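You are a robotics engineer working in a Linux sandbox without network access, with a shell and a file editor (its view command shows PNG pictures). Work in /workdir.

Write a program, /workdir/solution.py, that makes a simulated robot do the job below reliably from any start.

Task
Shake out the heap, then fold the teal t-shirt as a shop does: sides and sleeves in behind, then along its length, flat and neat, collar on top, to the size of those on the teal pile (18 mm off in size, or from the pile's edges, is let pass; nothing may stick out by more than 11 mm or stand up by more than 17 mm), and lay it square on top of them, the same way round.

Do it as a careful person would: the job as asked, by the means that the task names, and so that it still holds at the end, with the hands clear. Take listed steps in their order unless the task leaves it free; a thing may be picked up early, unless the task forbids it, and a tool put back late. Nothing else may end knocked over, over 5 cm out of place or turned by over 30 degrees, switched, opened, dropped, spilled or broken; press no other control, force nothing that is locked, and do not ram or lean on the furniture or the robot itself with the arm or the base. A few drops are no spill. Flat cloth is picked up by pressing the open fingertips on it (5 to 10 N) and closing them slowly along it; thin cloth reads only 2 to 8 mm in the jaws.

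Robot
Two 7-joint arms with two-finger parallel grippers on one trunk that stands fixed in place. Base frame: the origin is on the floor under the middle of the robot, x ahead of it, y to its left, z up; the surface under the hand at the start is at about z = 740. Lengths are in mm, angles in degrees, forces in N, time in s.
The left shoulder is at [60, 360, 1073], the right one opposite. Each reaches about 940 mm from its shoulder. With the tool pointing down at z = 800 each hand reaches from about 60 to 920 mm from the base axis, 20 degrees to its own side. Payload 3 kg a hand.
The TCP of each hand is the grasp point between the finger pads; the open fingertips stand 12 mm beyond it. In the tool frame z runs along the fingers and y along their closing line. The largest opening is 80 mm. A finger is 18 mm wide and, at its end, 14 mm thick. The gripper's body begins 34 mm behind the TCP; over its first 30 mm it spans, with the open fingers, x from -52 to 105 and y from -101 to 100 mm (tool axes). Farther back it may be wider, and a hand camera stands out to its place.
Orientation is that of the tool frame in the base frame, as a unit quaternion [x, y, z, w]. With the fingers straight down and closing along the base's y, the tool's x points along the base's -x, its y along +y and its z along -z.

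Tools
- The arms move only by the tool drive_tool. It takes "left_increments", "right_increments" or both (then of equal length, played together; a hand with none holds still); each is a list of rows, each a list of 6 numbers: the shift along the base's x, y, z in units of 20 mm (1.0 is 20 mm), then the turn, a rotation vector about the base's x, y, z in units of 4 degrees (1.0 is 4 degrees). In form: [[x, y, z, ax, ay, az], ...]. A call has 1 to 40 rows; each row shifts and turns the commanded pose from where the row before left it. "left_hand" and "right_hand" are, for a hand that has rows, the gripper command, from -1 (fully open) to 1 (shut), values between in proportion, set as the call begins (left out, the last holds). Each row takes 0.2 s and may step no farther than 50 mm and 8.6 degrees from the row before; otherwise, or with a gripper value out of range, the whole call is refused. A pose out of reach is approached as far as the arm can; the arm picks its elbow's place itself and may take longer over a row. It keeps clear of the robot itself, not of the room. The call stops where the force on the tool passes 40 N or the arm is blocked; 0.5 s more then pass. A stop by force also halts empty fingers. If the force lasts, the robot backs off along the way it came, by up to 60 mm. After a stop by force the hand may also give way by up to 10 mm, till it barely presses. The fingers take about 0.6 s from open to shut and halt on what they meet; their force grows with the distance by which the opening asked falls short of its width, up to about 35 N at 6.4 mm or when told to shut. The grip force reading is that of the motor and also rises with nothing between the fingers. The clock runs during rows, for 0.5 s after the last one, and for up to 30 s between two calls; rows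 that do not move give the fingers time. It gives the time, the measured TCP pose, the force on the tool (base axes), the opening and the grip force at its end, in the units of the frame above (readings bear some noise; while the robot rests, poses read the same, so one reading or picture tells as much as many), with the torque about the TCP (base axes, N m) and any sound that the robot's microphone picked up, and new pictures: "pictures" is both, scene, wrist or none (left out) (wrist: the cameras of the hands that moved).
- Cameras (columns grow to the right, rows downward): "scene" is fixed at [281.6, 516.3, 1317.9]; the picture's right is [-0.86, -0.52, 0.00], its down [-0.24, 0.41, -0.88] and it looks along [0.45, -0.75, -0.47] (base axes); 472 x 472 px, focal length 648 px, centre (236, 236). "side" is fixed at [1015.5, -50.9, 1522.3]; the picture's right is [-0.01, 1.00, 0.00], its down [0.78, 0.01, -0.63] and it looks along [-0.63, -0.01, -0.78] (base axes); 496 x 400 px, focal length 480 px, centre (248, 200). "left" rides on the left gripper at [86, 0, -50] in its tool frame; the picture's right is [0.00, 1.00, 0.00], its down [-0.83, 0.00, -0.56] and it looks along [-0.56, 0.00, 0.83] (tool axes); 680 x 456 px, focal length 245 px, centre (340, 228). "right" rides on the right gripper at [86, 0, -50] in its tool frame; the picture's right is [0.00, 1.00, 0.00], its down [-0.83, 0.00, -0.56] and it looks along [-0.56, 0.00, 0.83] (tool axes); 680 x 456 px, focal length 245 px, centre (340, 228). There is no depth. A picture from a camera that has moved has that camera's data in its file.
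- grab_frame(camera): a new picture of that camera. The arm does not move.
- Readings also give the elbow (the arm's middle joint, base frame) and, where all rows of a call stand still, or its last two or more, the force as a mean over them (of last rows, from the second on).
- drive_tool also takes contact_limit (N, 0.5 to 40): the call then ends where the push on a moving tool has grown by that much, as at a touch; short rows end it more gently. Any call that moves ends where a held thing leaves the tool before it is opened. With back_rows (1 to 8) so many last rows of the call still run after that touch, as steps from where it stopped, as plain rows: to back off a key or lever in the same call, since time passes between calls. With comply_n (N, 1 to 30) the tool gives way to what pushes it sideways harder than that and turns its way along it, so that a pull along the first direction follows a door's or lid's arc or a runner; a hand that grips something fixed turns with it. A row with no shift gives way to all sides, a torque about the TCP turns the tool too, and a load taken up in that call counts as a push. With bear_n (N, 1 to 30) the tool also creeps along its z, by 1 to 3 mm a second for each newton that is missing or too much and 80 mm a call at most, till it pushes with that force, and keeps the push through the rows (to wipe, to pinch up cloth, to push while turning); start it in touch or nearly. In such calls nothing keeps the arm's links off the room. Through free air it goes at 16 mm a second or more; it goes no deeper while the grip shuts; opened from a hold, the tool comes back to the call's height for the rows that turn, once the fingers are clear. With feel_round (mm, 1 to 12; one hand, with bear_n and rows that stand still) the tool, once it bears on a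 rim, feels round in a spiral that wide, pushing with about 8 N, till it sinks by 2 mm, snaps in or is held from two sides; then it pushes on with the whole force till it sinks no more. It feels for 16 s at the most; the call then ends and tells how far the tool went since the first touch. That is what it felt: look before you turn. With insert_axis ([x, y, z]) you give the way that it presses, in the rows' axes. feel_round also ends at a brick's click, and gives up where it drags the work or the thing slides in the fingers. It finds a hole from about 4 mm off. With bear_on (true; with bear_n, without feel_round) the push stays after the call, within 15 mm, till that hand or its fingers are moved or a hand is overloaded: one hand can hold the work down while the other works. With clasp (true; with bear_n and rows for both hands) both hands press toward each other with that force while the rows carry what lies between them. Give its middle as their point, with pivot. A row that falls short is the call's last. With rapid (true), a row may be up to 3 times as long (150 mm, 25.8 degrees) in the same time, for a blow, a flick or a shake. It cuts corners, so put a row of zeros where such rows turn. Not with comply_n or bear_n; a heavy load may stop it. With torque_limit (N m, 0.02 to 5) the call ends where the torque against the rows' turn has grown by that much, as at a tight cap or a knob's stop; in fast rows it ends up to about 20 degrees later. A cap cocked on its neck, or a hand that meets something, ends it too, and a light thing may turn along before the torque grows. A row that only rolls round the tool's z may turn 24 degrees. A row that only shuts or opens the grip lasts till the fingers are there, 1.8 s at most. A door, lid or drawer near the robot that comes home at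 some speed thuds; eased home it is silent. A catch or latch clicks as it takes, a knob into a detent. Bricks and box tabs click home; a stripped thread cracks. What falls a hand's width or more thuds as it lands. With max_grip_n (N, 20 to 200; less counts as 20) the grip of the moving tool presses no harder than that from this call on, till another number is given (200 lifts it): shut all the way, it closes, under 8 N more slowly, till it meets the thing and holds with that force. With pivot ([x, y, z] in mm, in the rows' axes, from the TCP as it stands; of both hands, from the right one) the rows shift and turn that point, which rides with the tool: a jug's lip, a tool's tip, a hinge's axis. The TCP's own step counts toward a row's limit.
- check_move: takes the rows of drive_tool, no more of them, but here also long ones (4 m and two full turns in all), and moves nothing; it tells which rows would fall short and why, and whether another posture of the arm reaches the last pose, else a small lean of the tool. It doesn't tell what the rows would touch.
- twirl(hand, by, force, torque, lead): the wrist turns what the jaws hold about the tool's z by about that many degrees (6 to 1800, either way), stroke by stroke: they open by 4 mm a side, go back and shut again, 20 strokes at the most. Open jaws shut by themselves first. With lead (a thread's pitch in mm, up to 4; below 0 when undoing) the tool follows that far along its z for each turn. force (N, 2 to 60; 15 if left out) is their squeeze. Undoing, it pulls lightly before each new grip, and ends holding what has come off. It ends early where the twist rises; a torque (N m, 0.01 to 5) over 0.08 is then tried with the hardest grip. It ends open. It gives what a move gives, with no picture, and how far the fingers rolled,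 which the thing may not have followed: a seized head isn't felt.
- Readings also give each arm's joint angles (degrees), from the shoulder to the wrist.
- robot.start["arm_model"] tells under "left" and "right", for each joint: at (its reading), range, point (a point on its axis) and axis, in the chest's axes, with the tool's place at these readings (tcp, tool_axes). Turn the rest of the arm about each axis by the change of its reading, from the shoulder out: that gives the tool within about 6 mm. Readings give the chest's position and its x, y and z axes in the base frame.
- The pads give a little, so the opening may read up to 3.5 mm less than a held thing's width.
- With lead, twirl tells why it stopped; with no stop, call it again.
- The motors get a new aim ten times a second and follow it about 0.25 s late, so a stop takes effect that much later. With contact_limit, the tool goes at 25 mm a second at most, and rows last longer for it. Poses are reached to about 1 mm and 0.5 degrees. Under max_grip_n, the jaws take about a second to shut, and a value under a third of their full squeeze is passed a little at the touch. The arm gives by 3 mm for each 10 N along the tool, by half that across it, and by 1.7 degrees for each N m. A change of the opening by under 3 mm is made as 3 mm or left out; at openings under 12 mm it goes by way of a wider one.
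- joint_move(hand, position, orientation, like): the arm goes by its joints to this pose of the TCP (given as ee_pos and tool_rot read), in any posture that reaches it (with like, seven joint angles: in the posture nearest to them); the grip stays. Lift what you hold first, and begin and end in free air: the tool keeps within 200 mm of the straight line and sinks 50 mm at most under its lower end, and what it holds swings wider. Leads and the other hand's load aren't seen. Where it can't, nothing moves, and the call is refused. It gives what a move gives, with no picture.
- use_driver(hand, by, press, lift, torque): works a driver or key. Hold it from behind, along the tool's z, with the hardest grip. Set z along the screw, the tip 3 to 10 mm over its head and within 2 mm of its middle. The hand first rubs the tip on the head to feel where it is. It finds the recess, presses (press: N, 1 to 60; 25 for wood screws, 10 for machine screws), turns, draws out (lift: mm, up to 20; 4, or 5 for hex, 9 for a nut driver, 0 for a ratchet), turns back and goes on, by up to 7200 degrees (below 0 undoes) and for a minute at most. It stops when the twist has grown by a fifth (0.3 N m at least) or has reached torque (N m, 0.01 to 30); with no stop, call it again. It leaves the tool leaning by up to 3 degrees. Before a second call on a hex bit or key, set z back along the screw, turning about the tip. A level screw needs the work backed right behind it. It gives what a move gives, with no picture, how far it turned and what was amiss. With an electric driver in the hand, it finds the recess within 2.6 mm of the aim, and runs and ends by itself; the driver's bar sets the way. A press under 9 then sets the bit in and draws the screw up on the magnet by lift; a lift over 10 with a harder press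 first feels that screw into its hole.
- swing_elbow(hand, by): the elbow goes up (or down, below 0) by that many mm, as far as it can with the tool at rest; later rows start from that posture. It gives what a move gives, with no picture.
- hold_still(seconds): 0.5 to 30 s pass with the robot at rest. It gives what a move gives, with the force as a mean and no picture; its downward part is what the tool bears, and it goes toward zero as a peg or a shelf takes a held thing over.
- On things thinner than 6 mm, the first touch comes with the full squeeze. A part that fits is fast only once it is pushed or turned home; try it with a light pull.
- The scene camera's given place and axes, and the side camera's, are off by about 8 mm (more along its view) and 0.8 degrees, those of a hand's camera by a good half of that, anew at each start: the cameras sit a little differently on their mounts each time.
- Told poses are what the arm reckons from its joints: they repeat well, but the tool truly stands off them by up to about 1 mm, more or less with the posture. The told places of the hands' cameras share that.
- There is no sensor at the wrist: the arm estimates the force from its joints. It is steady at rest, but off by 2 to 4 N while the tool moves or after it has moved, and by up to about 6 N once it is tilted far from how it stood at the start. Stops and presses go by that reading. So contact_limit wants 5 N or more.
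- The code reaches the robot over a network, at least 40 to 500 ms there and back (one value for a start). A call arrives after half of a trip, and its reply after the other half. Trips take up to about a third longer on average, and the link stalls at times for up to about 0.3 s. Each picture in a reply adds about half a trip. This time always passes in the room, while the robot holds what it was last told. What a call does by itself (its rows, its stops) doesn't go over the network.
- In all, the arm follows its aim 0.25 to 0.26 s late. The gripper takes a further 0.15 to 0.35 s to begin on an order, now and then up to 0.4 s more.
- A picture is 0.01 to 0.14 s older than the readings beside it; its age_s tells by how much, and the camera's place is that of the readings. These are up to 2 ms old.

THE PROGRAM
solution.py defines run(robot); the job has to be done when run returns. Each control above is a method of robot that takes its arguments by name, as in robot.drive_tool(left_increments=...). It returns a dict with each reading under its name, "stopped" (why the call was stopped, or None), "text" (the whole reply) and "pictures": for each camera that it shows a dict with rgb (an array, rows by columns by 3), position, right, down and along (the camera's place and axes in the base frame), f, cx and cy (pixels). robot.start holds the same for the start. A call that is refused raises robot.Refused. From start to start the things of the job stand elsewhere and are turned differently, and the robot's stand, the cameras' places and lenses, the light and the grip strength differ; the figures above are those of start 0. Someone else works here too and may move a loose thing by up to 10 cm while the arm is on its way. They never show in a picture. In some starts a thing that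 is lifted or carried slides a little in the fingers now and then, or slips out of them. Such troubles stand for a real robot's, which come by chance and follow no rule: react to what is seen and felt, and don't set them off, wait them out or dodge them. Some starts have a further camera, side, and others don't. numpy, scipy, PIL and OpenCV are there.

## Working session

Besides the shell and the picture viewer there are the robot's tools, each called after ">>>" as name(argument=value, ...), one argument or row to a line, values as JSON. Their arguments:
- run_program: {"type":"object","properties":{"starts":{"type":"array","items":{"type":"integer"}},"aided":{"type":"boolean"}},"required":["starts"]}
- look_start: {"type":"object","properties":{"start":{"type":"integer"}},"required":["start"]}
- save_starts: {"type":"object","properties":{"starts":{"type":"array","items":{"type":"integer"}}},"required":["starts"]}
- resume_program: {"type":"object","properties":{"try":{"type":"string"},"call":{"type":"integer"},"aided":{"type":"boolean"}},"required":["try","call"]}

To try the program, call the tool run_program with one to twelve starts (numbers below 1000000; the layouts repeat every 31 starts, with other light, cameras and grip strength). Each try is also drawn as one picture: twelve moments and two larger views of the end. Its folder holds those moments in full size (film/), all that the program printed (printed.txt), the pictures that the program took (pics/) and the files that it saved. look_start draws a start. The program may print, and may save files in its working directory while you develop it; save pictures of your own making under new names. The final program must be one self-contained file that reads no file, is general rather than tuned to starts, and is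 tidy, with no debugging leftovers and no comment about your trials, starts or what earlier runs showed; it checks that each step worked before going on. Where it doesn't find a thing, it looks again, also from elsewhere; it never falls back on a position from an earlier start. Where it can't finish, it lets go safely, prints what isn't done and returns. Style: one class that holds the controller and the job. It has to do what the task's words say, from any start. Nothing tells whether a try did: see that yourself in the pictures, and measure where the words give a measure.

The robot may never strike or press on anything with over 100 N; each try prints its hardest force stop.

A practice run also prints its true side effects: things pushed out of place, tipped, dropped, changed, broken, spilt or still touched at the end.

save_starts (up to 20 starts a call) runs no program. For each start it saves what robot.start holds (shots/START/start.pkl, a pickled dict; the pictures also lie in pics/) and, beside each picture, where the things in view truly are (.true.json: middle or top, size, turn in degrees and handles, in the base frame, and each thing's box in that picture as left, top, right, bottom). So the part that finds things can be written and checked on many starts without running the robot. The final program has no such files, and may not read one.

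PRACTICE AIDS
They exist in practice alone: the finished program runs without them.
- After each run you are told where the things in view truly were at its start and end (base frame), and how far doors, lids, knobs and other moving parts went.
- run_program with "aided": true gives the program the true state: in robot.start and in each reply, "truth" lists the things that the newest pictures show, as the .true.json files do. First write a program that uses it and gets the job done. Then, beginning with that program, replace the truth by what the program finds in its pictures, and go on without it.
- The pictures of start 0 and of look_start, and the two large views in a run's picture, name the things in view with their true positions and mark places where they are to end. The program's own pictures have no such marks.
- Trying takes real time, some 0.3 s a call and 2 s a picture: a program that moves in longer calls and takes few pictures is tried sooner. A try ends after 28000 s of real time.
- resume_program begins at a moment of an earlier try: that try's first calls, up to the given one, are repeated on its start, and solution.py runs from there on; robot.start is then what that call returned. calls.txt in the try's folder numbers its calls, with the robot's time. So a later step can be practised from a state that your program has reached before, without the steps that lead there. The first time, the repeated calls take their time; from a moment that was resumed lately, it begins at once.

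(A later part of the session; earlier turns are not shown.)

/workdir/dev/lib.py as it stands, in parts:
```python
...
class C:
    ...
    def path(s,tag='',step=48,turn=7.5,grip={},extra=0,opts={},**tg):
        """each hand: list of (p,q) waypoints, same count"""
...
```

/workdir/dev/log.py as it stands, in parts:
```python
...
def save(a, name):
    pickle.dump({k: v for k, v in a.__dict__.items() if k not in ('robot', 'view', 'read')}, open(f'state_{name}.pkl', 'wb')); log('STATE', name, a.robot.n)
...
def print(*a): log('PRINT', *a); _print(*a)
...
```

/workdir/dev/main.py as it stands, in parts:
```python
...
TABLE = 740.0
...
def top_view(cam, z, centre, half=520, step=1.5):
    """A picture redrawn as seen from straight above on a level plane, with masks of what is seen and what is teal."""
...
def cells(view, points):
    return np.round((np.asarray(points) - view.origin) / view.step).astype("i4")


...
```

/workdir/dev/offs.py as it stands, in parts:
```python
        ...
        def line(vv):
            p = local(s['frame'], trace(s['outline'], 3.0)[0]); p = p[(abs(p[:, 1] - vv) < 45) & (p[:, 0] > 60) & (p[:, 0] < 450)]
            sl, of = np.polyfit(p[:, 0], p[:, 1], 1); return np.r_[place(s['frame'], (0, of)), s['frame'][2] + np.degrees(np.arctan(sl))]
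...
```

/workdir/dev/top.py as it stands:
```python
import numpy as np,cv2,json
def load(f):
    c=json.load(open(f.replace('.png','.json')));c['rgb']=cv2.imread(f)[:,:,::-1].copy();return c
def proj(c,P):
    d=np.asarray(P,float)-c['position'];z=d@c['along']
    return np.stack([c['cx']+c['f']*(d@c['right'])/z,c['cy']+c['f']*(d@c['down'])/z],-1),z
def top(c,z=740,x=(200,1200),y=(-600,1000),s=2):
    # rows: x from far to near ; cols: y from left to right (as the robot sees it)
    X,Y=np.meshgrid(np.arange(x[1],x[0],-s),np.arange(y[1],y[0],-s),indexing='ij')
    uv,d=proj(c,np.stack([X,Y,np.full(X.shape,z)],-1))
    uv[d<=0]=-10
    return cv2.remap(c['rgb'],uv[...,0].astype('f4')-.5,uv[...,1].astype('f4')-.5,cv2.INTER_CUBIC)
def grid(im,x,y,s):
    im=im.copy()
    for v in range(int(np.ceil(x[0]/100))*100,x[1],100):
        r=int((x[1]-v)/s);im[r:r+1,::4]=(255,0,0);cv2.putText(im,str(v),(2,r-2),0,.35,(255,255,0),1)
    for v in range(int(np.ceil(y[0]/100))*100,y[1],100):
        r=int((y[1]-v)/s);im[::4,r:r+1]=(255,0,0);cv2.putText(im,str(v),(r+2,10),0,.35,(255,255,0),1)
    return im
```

>>> look_start(
  start=7,
)

```text
time_s: 0.0
left_ee_pos: [562.0, 170.8, 1043.2]
left_tool_rot: [0.0, 1.0, 0.0, 0.0]
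left_contact_force: [0.0, 0.0, 0.0]
left_moment: [0.0, 0.0, 0.0]
left_width: 80.0
left_grasp_force: 0.2
left_joint angles: [15.7, -0.3, 5.0, 123.2, 0.0, 57.1, 20.6]
left_elbow: [136.0, 331.1, 1388.9]
right_ee_pos: [605.5, -244.2, 1082.5]
right_tool_rot: [0.0, 1.0, 0.0, 0.0]
right_contact_force: [0.0, 0.0, 0.0]
right_moment: [0.0, 0.0, 0.0]
right_width: 80.0
right_grasp_force: 0.1
right_joint angles: [7.2, 1.2, 4.8, 115.3, -0.1, 63.5, 12.1]
right_elbow: [147.0, -342.0, 1386.9]
chest position: [-0.1, -0.2, 1073.1]
chest axes: [[1.0, -0.0002, 0.0], [0.0002, 1.0, 0.0], [0.0, 0.0, 1.0]]
pictures: runs/046_start7/pics/000_scene.png, runs/046_start7/pics/000_right.png, runs/046_start7/pics/000_left.png, runs/046_start7/pics/000_side.png
```

```bash
cd /workdir && python3 -c "
from PIL import Image
import glob
ims=[]
for r in ('045_start29','046_start7'):
    row=[Image.open(f).convert('RGB') for f in sorted(glob.glob(f'runs/{r}/pics/000_*.png'))]
    ims.append(row)
W=max(sum(i.width for i in r) for r in ims)
o=Image.new('RGB',(W,960))
for k,r in enumerate(ims):
    x=0
    for i in r: o.paste(i,(x,480*k)); x+=i.width
o.save('/tmp/m.png'); print(o.size)
"; ls runs/045_start29/pics; cat shots/7/pics/000_scene.true.json | head -80
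```

```text
(2328, 960)
000_left.json
000_left.png
000_right.json
000_right.png
000_scene.json
000_scene.png
000_side.json
000_side.png
{"time_s": 0.0, "things": [{"name": "teal t-shirt", "centre": [707.0, -8.0, 770.0], "corners": [[661.0, 117.0, 755.0], [655.0, -101.0, 753.0], [796.0, -88.0, 746.0], [748.0, 83.0, 749.0]], "top_z": 828.0, "own_corners": [[645.0, 42.0, 742.0], [685.0, -30.0, 745.0], [661.0, -82.0, 741.0], [693.0, 96.0, 741.0]], "lies_open": 0.18, "neck": [787.0, -71.0, 749.0], "box": [119, 307, 273, 407]}, {"name": "folded teal t-shirt", "centre": [526.0, -219.0, 771.0], "size": [215.0, 244.0, 21.0], "yaw": -138.0, "tilt": 0, "foot_top_z": [761.0, 781.0], "box": [82, 218, 209, 298]}, {"name": "folded teal t-shirt", "centre": [533.0, -225.0, 750.0], "size": [215.0, 244.0, 21.0], "yaw": -140.0, "tilt": 0, "foot_top_z": [738.0, 762.0], "box": [81, 254, 206, 308]}]}
```

View /tmp/m.png

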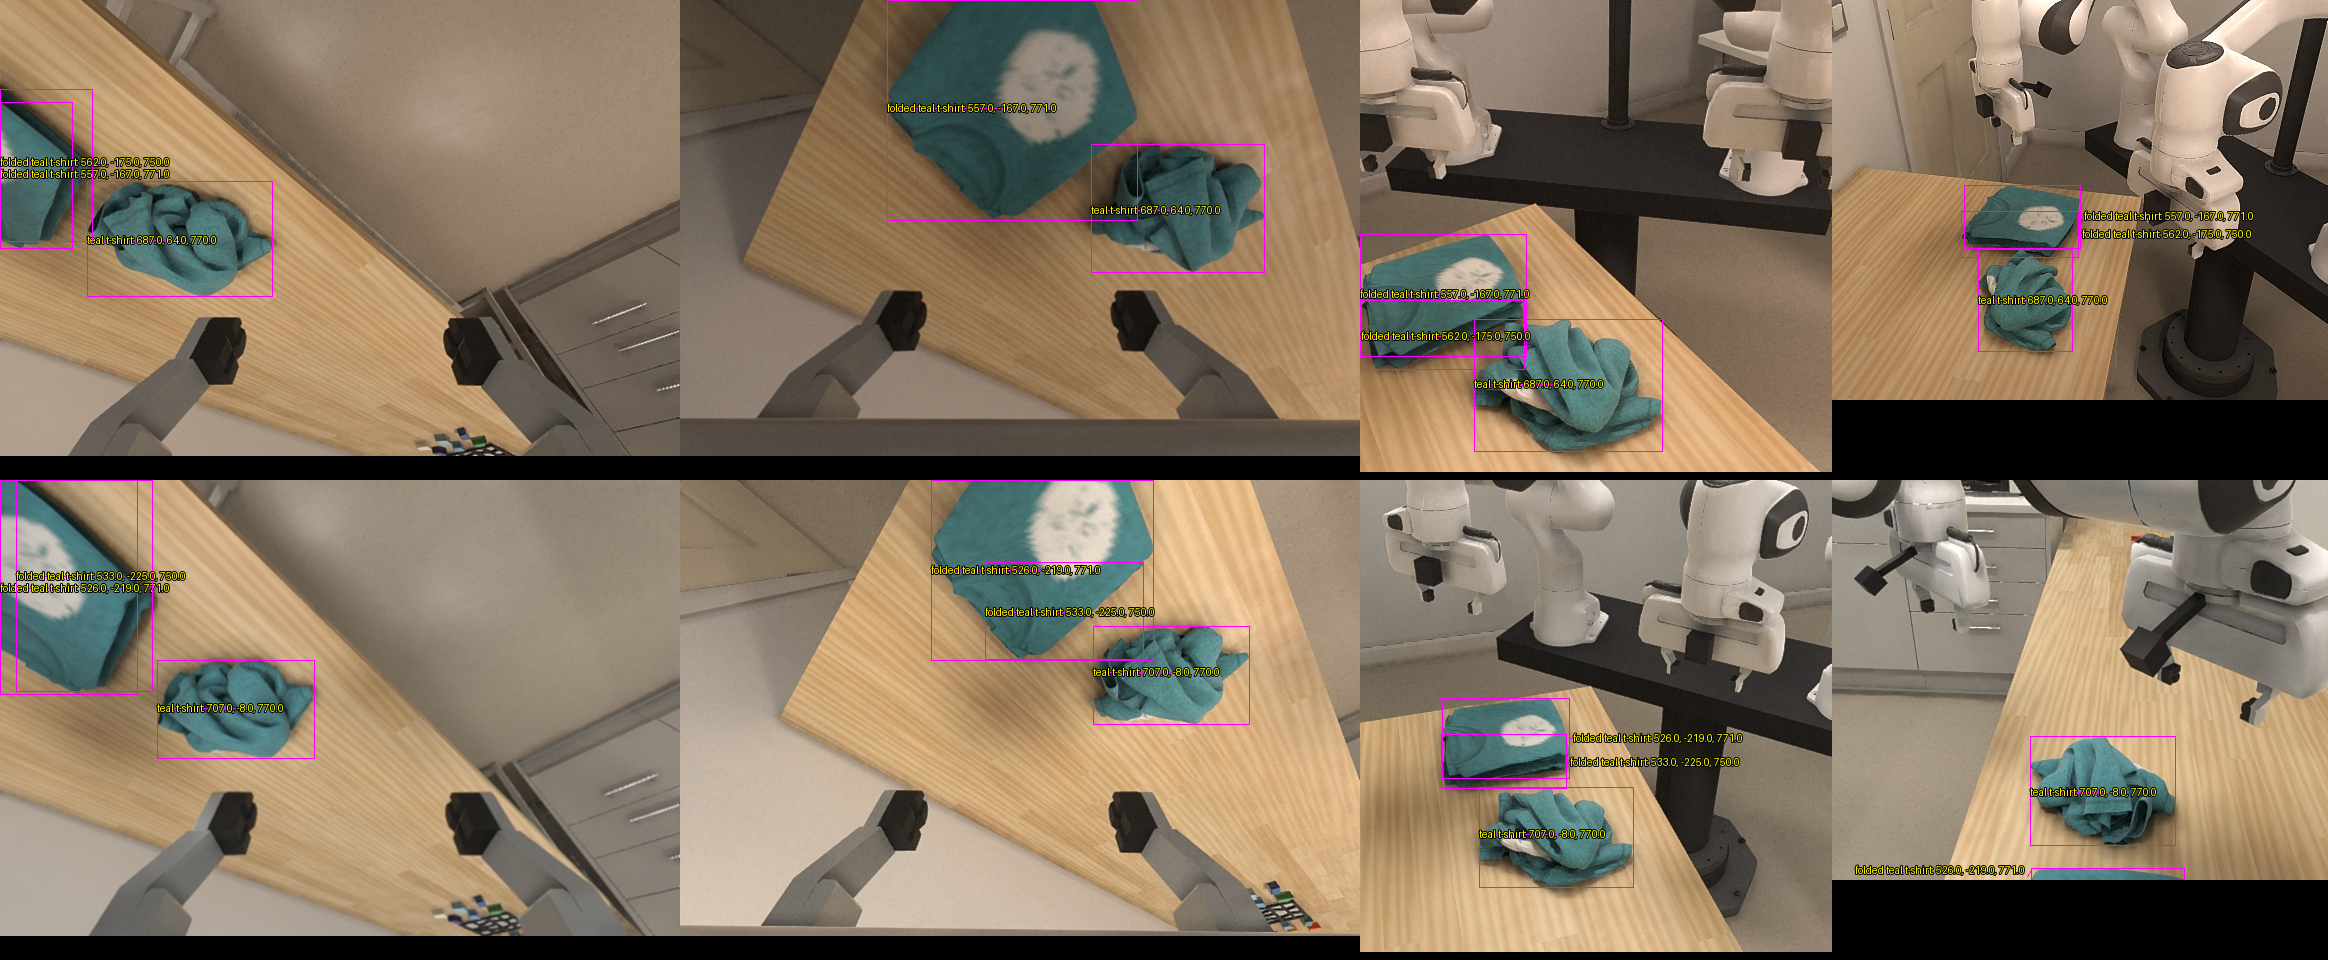

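```bash
cd /workdir && cat dev/t_fit.py | head -40; cat dev/kin.py | head -80; cat runs/044_start29/pics/004_left.json 2>/dev/null; ls runs/044_start29/pics | head -30; ls runs/006_start7 runs/006_start7/pics
```

```text
import sys,glob,time; sys.path.insert(0,'/workdir/dev')
from core import *
import top
def load(f):
    c=top.load(f)
    for k in ('position','right','down','along'): c[k]=np.array(c[k])
    return c
def show(v,polys=(),pts=(),txt='',size=420):
    im=np.clip(v.rgb,0,255).astype('u1').copy()
    for p,col in polys: cv2.polylines(im,[v.pixels(p)],True,col,1)
    for p,col in pts: cv2.circle(im,tuple(int(a) for a in v.pixels(p)),3,col,-1)
    im=np.ascontiguousarray(im.transpose(1,0,2)[::-1,::-1])
    im=cv2.resize(im,(size,size),interpolation=cv2.INTER_AREA)
    cv2.putText(im,txt,(3,14),0,.42,(255,255,255),1)
    return im
def sheet(ims,cols,out='/tmp/m.png'):
    ims=list(ims)
    while len(ims)%cols: ims.append(0*ims[0])
    cv2.imwrite(out,np.vstack([np.hstack(ims[k:k+cols]) for k in range(0,len(ims),cols)])[:,:,::-1])
if __name__=='__main__':
    ims=[]
    for i in (1, 32, 63, 15, 46, 77, 12, 43):
        t=time.time()
        v=TopView(load(sorted(glob.glob(f'runs/005_start{i}/pics/*left.png'))[-1]),744,(650,200),380)
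        o=v.outlines(v.teal)[0]
        f,miss=match(SHIRT,o)
        ims.append(show(v,[(place(f,SHIRT),(255,0,0)),(o,(255,255,0))],txt=f'{i} {np.mean(miss<10):.2f} {[int(a) for a,_ in v.prints()]} {time.time()-t:.2f}s',size=380))
    sheet(ims,4)
import numpy as np,pickle
from scipy.spatial.transform import Rotation as R
from scipy.optimize import least_squares
S=pickle.load(open('/workdir/shots/0/start.pkl','rb'))
DOWN=R.from_quat([0,1,0,0])
def ori(yaw=0,pitch=0,roll=0):
    return R.from_euler('z',yaw,degrees=True)*R.from_euler('y',pitch,degrees=True)*R.from_euler('x',roll,degrees=True)*DOWN
def fk(h,q):
    m=S['arm_model'][h]
    Rm=np.eye(3);t=np.zeros(3)
    for a,p,q0,qi in zip(m['axis'],m['point'],m['at'],q):
        a=np.array(a);p=np.array(p)
        r=R.from_rotvec(a/np.linalg.norm(a)*np.radians(qi-q0)).as_matrix()
        t=t+Rm@(p-r@p);Rm=Rm@r
    return Rm@np.array(m['tcp'])+t+[0,0,1073],Rm@np.array(m['tool_axes']).T
def ik(h,p,rot,q0=None):
    m=S['arm_model'][h];rg=np.array(m['range'],float);rg[3,0]=27
    q0=np.array(m['at']) if q0 is None else q0
    def f(q):
        a,b=fk(h,q)
        return np.r_[a-p,np.degrees(R.from_matrix(b@rot.as_matrix().T).as_rotvec())*5,0.002*(q-q0)]
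    r=least_squares(f,np.clip(q0,rg[:,0]+1,rg[:,1]-1),bounds=(rg[:,0],rg[:,1]),max_nfev=40)
    return r.x,np.linalg.norm(r.fun[:6])
if __name__=='__main__':
    for z in (752,850,1000,1200,1300,1400,1500,1600):
        out=[]
        for pitch in (0,-20,-35,-50,-70,-90):
            lo,hi=300,1100
            for _ in range(7):
                mid=(lo+hi)/2
                if ik('left',[60+mid,360,z],ori(0,pitch))[1]<1.5: lo=mid
                else: hi=mid
            out.append(round(lo))
        print(z,out)
000_left.json
000_left.png
000_right.json
000_right.png
000_scene.json
000_scene.png
000_side.json
000_side.png
001_left.json
001_left.png
001_right.json
001_right.png
002_left.json
002_left.png
002_right.json
002_right.png
003_left.json
003_left.png
003_right.json
003_right.png
005_left.json
005_left.png
005_right.json
005_right.png
006_left.json
006_left.png
006_right.json
006_right.png
008_left.json
008_left.png
runs/006_start7:
calls.txt
film
film.png
log.txt
pics
printed.txt
shots.pkl
solution.py

runs/006_start7/pics:
000_left.json
000_left.png
000_right.json
000_right.png
000_scene.json
000_scene.png
000_side.json
000_side.png
001_left.json
001_left.png
001_right.json
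001_right.png
002_left.json
002_left.png
002_right.json
002_right.png
003_left.json
003_left.png
003_right.json
003_right.png
005_left.json
005_left.png
005_right.json
005_right.png
006_left.json
006_left.png
006_right.json
006_right.png
```

```bash
cd /workdir && cat > dev/mosaic.py <<'EOF'
import sys,glob,json; sys.path.insert(0,'/workdir/dev')
import numpy as np, cv2
from main import *
import top
def load(f):
    c=top.load(f)
    for k in ('position','right','down','along'): c[k]=np.array(c[k])
    return c
def mosaic(d,ns,centre=(600,100),half=700,step=1.75):
    vs=[top_view(load(f),TABLE,centre,half,step) for n in ns for h in ('left','right') for f in glob.glob(f'{d}/pics/{n:03d}_{h}.png')]
    st=np.array([np.where(v.seen[...,None],v.rgb,np.nan) for v in vs])
    im=np.nan_to_num(np.nanmedian(st,0)).astype('u1').copy()
    return vs[0],im
def finish(v,im):
    for x in range(0,1300,100): cv2.line(im,tuple(cells(v,(x,-900))),tuple(cells(v,(x,900))),(90,90,90) if x%500 else (255,255,255),1)
    for y in range(-600,900,100): cv2.line(im,tuple(cells(v,(-100,y))),tuple(cells(v,(1400,y))),(90,90,90) if y%500 else (255,255,255),1)
    for s,col in (((60,360),(255,0,0)),((60,-360),(0,0,255))):
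        for r in (800,885): cv2.circle(im,tuple(cells(v,s)),int(r/v.step),col,1)
    return np.ascontiguousarray(im.transpose(1,0,2)[::-1,::-1])
if __name__=='__main__':
    out=[finish(*mosaic(d,(1,2,3,5,6))) for d in sys.argv[1:]]
    cv2.imwrite('/tmp/m.png',np.hstack(out)[...,::-1])
EOF
python3 dev/mosaic.py runs/006_start7 runs/044_start29 2>&1 | grep -v Warn
```

```text
  im=np.nan_to_num(np.nanmedian(st,0)).astype('u1').copy()
```

View /tmp/m.png

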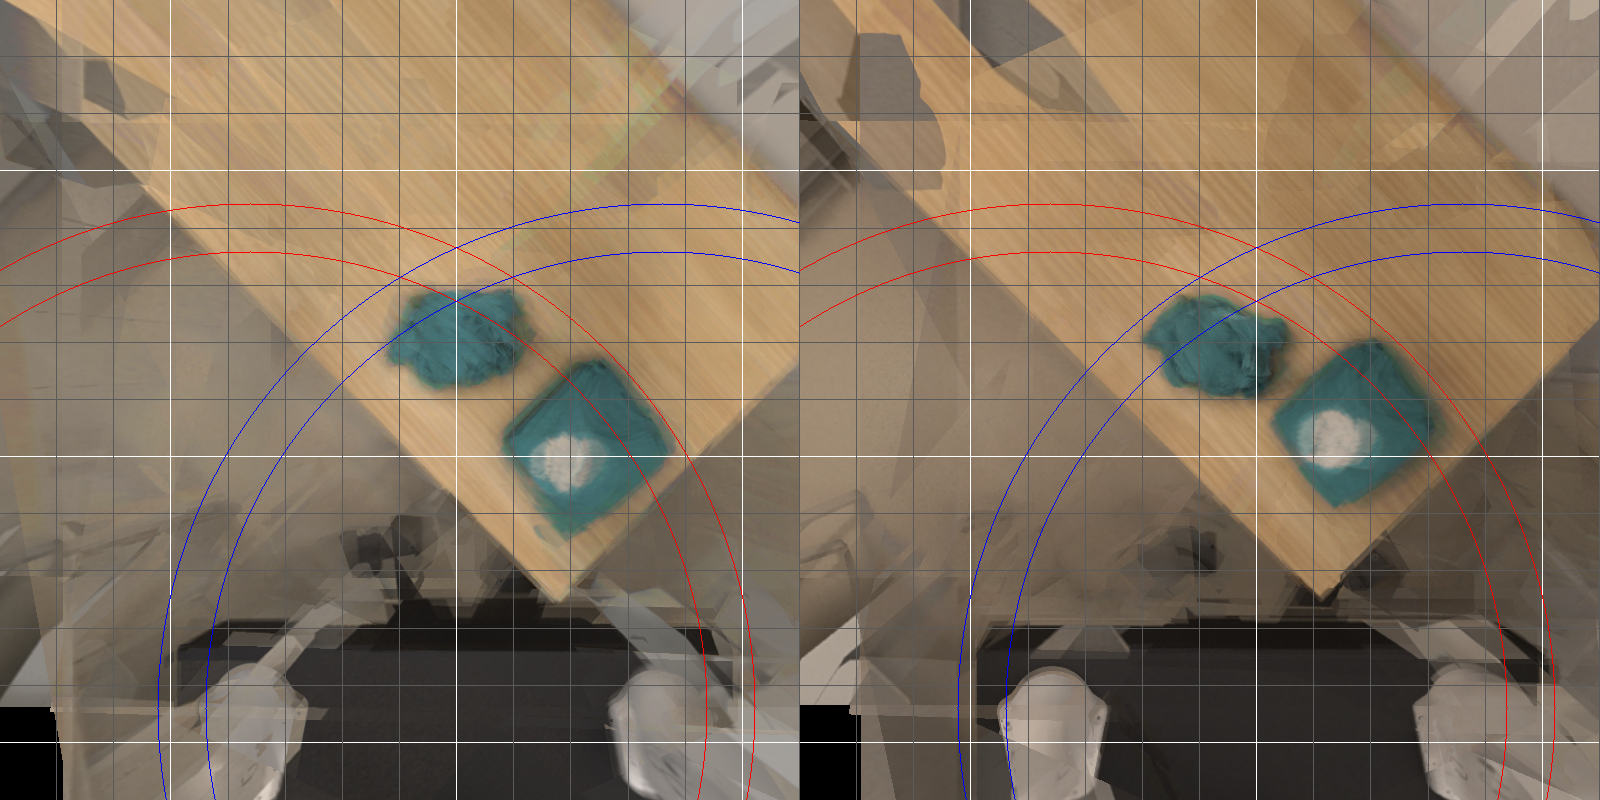

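```bash
cd /workdir && cat dev/hmap.py; python3 dev/hmap.py 5 044_start20:pat 044_start21:pat 044_start23:pat 044_start24:pat 044_start25:pat 044_start26:pat 044_start27:pat 044_start28:pat 044_start30:pat 044_start4:pat; grep -h 'STACK\|widths' runs/044_start*/log.txt
```

```text
import sys,pickle,os; sys.path.insert(0,'/workdir/dev')
from t_fit import *
def hmap(path, half=165, step=1.0):
    cams,c,z0=pickle.load(open(path,'rb'))
    zs=np.arange(z0-8,z0+62,1.0); sc=[]
    for z in zs:
        g=[]
        for cam in cams:
            v=TopView(cam,z,c,half,step).rgb[...,1]
            v=cv2.GaussianBlur(v,(0,0),0.8)-cv2.GaussianBlur(v,(0,0),4)
            g.append(v/np.sqrt(cv2.GaussianBlur(v*v,(0,0),4)+0.3))
        m=sum(g)
        sc.append(cv2.GaussianBlur(m*m-sum(v*v for v in g),(0,0),4.5)/(len(g)*(len(g)-1)))
    sc=np.array(sc); return zs[sc.argmax(0)]-z0, sc.max(0), TopView(cams[0],z0+22,c,half,step)
if __name__=='__main__':
    ims=[]
    for f in sys.argv[2:]:
        for p in sorted(glob.glob(f'/workdir/runs/{f.split(":")[0]}*/scan_{f.split(":")[1]}.pkl')):
            h,s,v=hmap(p)
            col=cv2.applyColorMap(np.clip(h/45*255,0,255).astype('u1'),cv2.COLORMAP_JET)[...,::-1].copy()
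            col[s<0.12]//=3
            col=np.ascontiguousarray(col.transpose(1,0,2)[::-1,::-1]); H=h.T[::-1,::-1]
            col=cv2.resize(col,None,fx=1.5,fy=1.5)
            for i in range(15,330,30):
                for j in range(15,330,30):
                    if H[i,j]>3: cv2.putText(col,str(int(H[i,j])),(int(j*1.5)-8,int(i*1.5)+4),0,0.4,(0,0,0),1)
            cv2.putText(col,p.split('runs/')[1],(3,12),0,0.45,(255,255,255),1)
            m=cv2.erode(v.teal,np.ones((15,15),'u1'))>0
            print(p.split('runs/')[1],np.percentile(h[m&(s>0.15)],[5,25,50,75,90,99]))
            ims.append(col)
    sheet(ims,int(sys.argv[1]))
044_start20/scan_pat.pkl [16. 18. 20. 22. 23. 24.]
044_start21/scan_pat.pkl [18. 21. 23. 27. 32. 35.]
044_start23/scan_pat.pkl [13. 16. 20. 22. 25. 30.]
044_start24/scan_pat.pkl [14. 18. 21. 23. 24. 26.]
044_start25/scan_pat.pkl [10. 14. 18. 22. 27. 30.]
044_start26/scan_pat.pkl [13. 18. 21. 24. 26. 27.]
044_start27/scan_pat.pkl [15. 18. 20. 25. 28. 39.]
044_start28/scan_pat.pkl [15. 18. 21. 23. 26. 28.]
044_start30/scan_pat.pkl [19. 22. 25. 27. 28. 30.]
044_start4/scan_pat.pkl [13. 17. 19. 22. 26. 30.]
   widths -95/93 -100/93 -103/96 -103/98 -106/101 -107/105 -105/107 -105/107 -99/89 length 238 max 214
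STACK [-127, -107] [112, 108] print [[-51, -7]]
   widths -105/92 -105/96 -102/95 -102/98 -101/99 -100/102 -98/103 -97/103 -94/103 length 243 max 209
STACK [-130, -106] [113, 104] print [[-48, 1]]
   widths -103/97 -104/99 -103/100 -103/101 -101/102 -99/105 -96/108 -93/109 -87/104 length 241 max 213
STACK [-125, -104] [116, 110] print [[-48, -1]]
   widths -100/89 -101/91 -102/93 -102/94 -104/98 -106/101 -107/103 -109/102 -98/90 length 247 max 212
STACK [-124, -109] [123, 103] print [[-47, -2]]
   widths -94/101 -95/104 -95/105 -97/108 -101/112 -107/114 -109/113 -107/112 -95/105 length 243 max 222
STACK [-124, -109] [120, 114] print [[-49, 13]]
   widths -99/99 -98/99 -99/98 -100/100 -102/103 -105/103 -106/104 -104/104 -102/103 length 242 max 211
STACK [-121, -106] [121, 105] print [[-49, 1]]
   widths -101/100 -102/102 -105/101 -105/104 -106/106 -107/108 -108/109 -105/109 -105/105 length 252 max 217
STACK [-125, -108] [128, 110] print [[-52, 3]]
   widths -101/90 -104/90 -104/92 -104/95 -105/99 -107/102 -109/105 -109/105 -109/96 length 241 max 215
STACK [-126, -109] [115, 106] print [[-46, -10]]
   widths -102/99 -102/97 -106/96 -108/97 -109/98 -110/99 -109/97 -108/98 -92/88 length 245 max 210
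STACK [-126, -110] [119, 100] print [[-58, -13]]
   widths -98/97 -99/98 -99/98 -99/99 -100/101 -100/103 -101/104 -101/104 -98/102 length 244 max 205
STACK [-126, -101] [119, 104] print [[-47, -1]]
```

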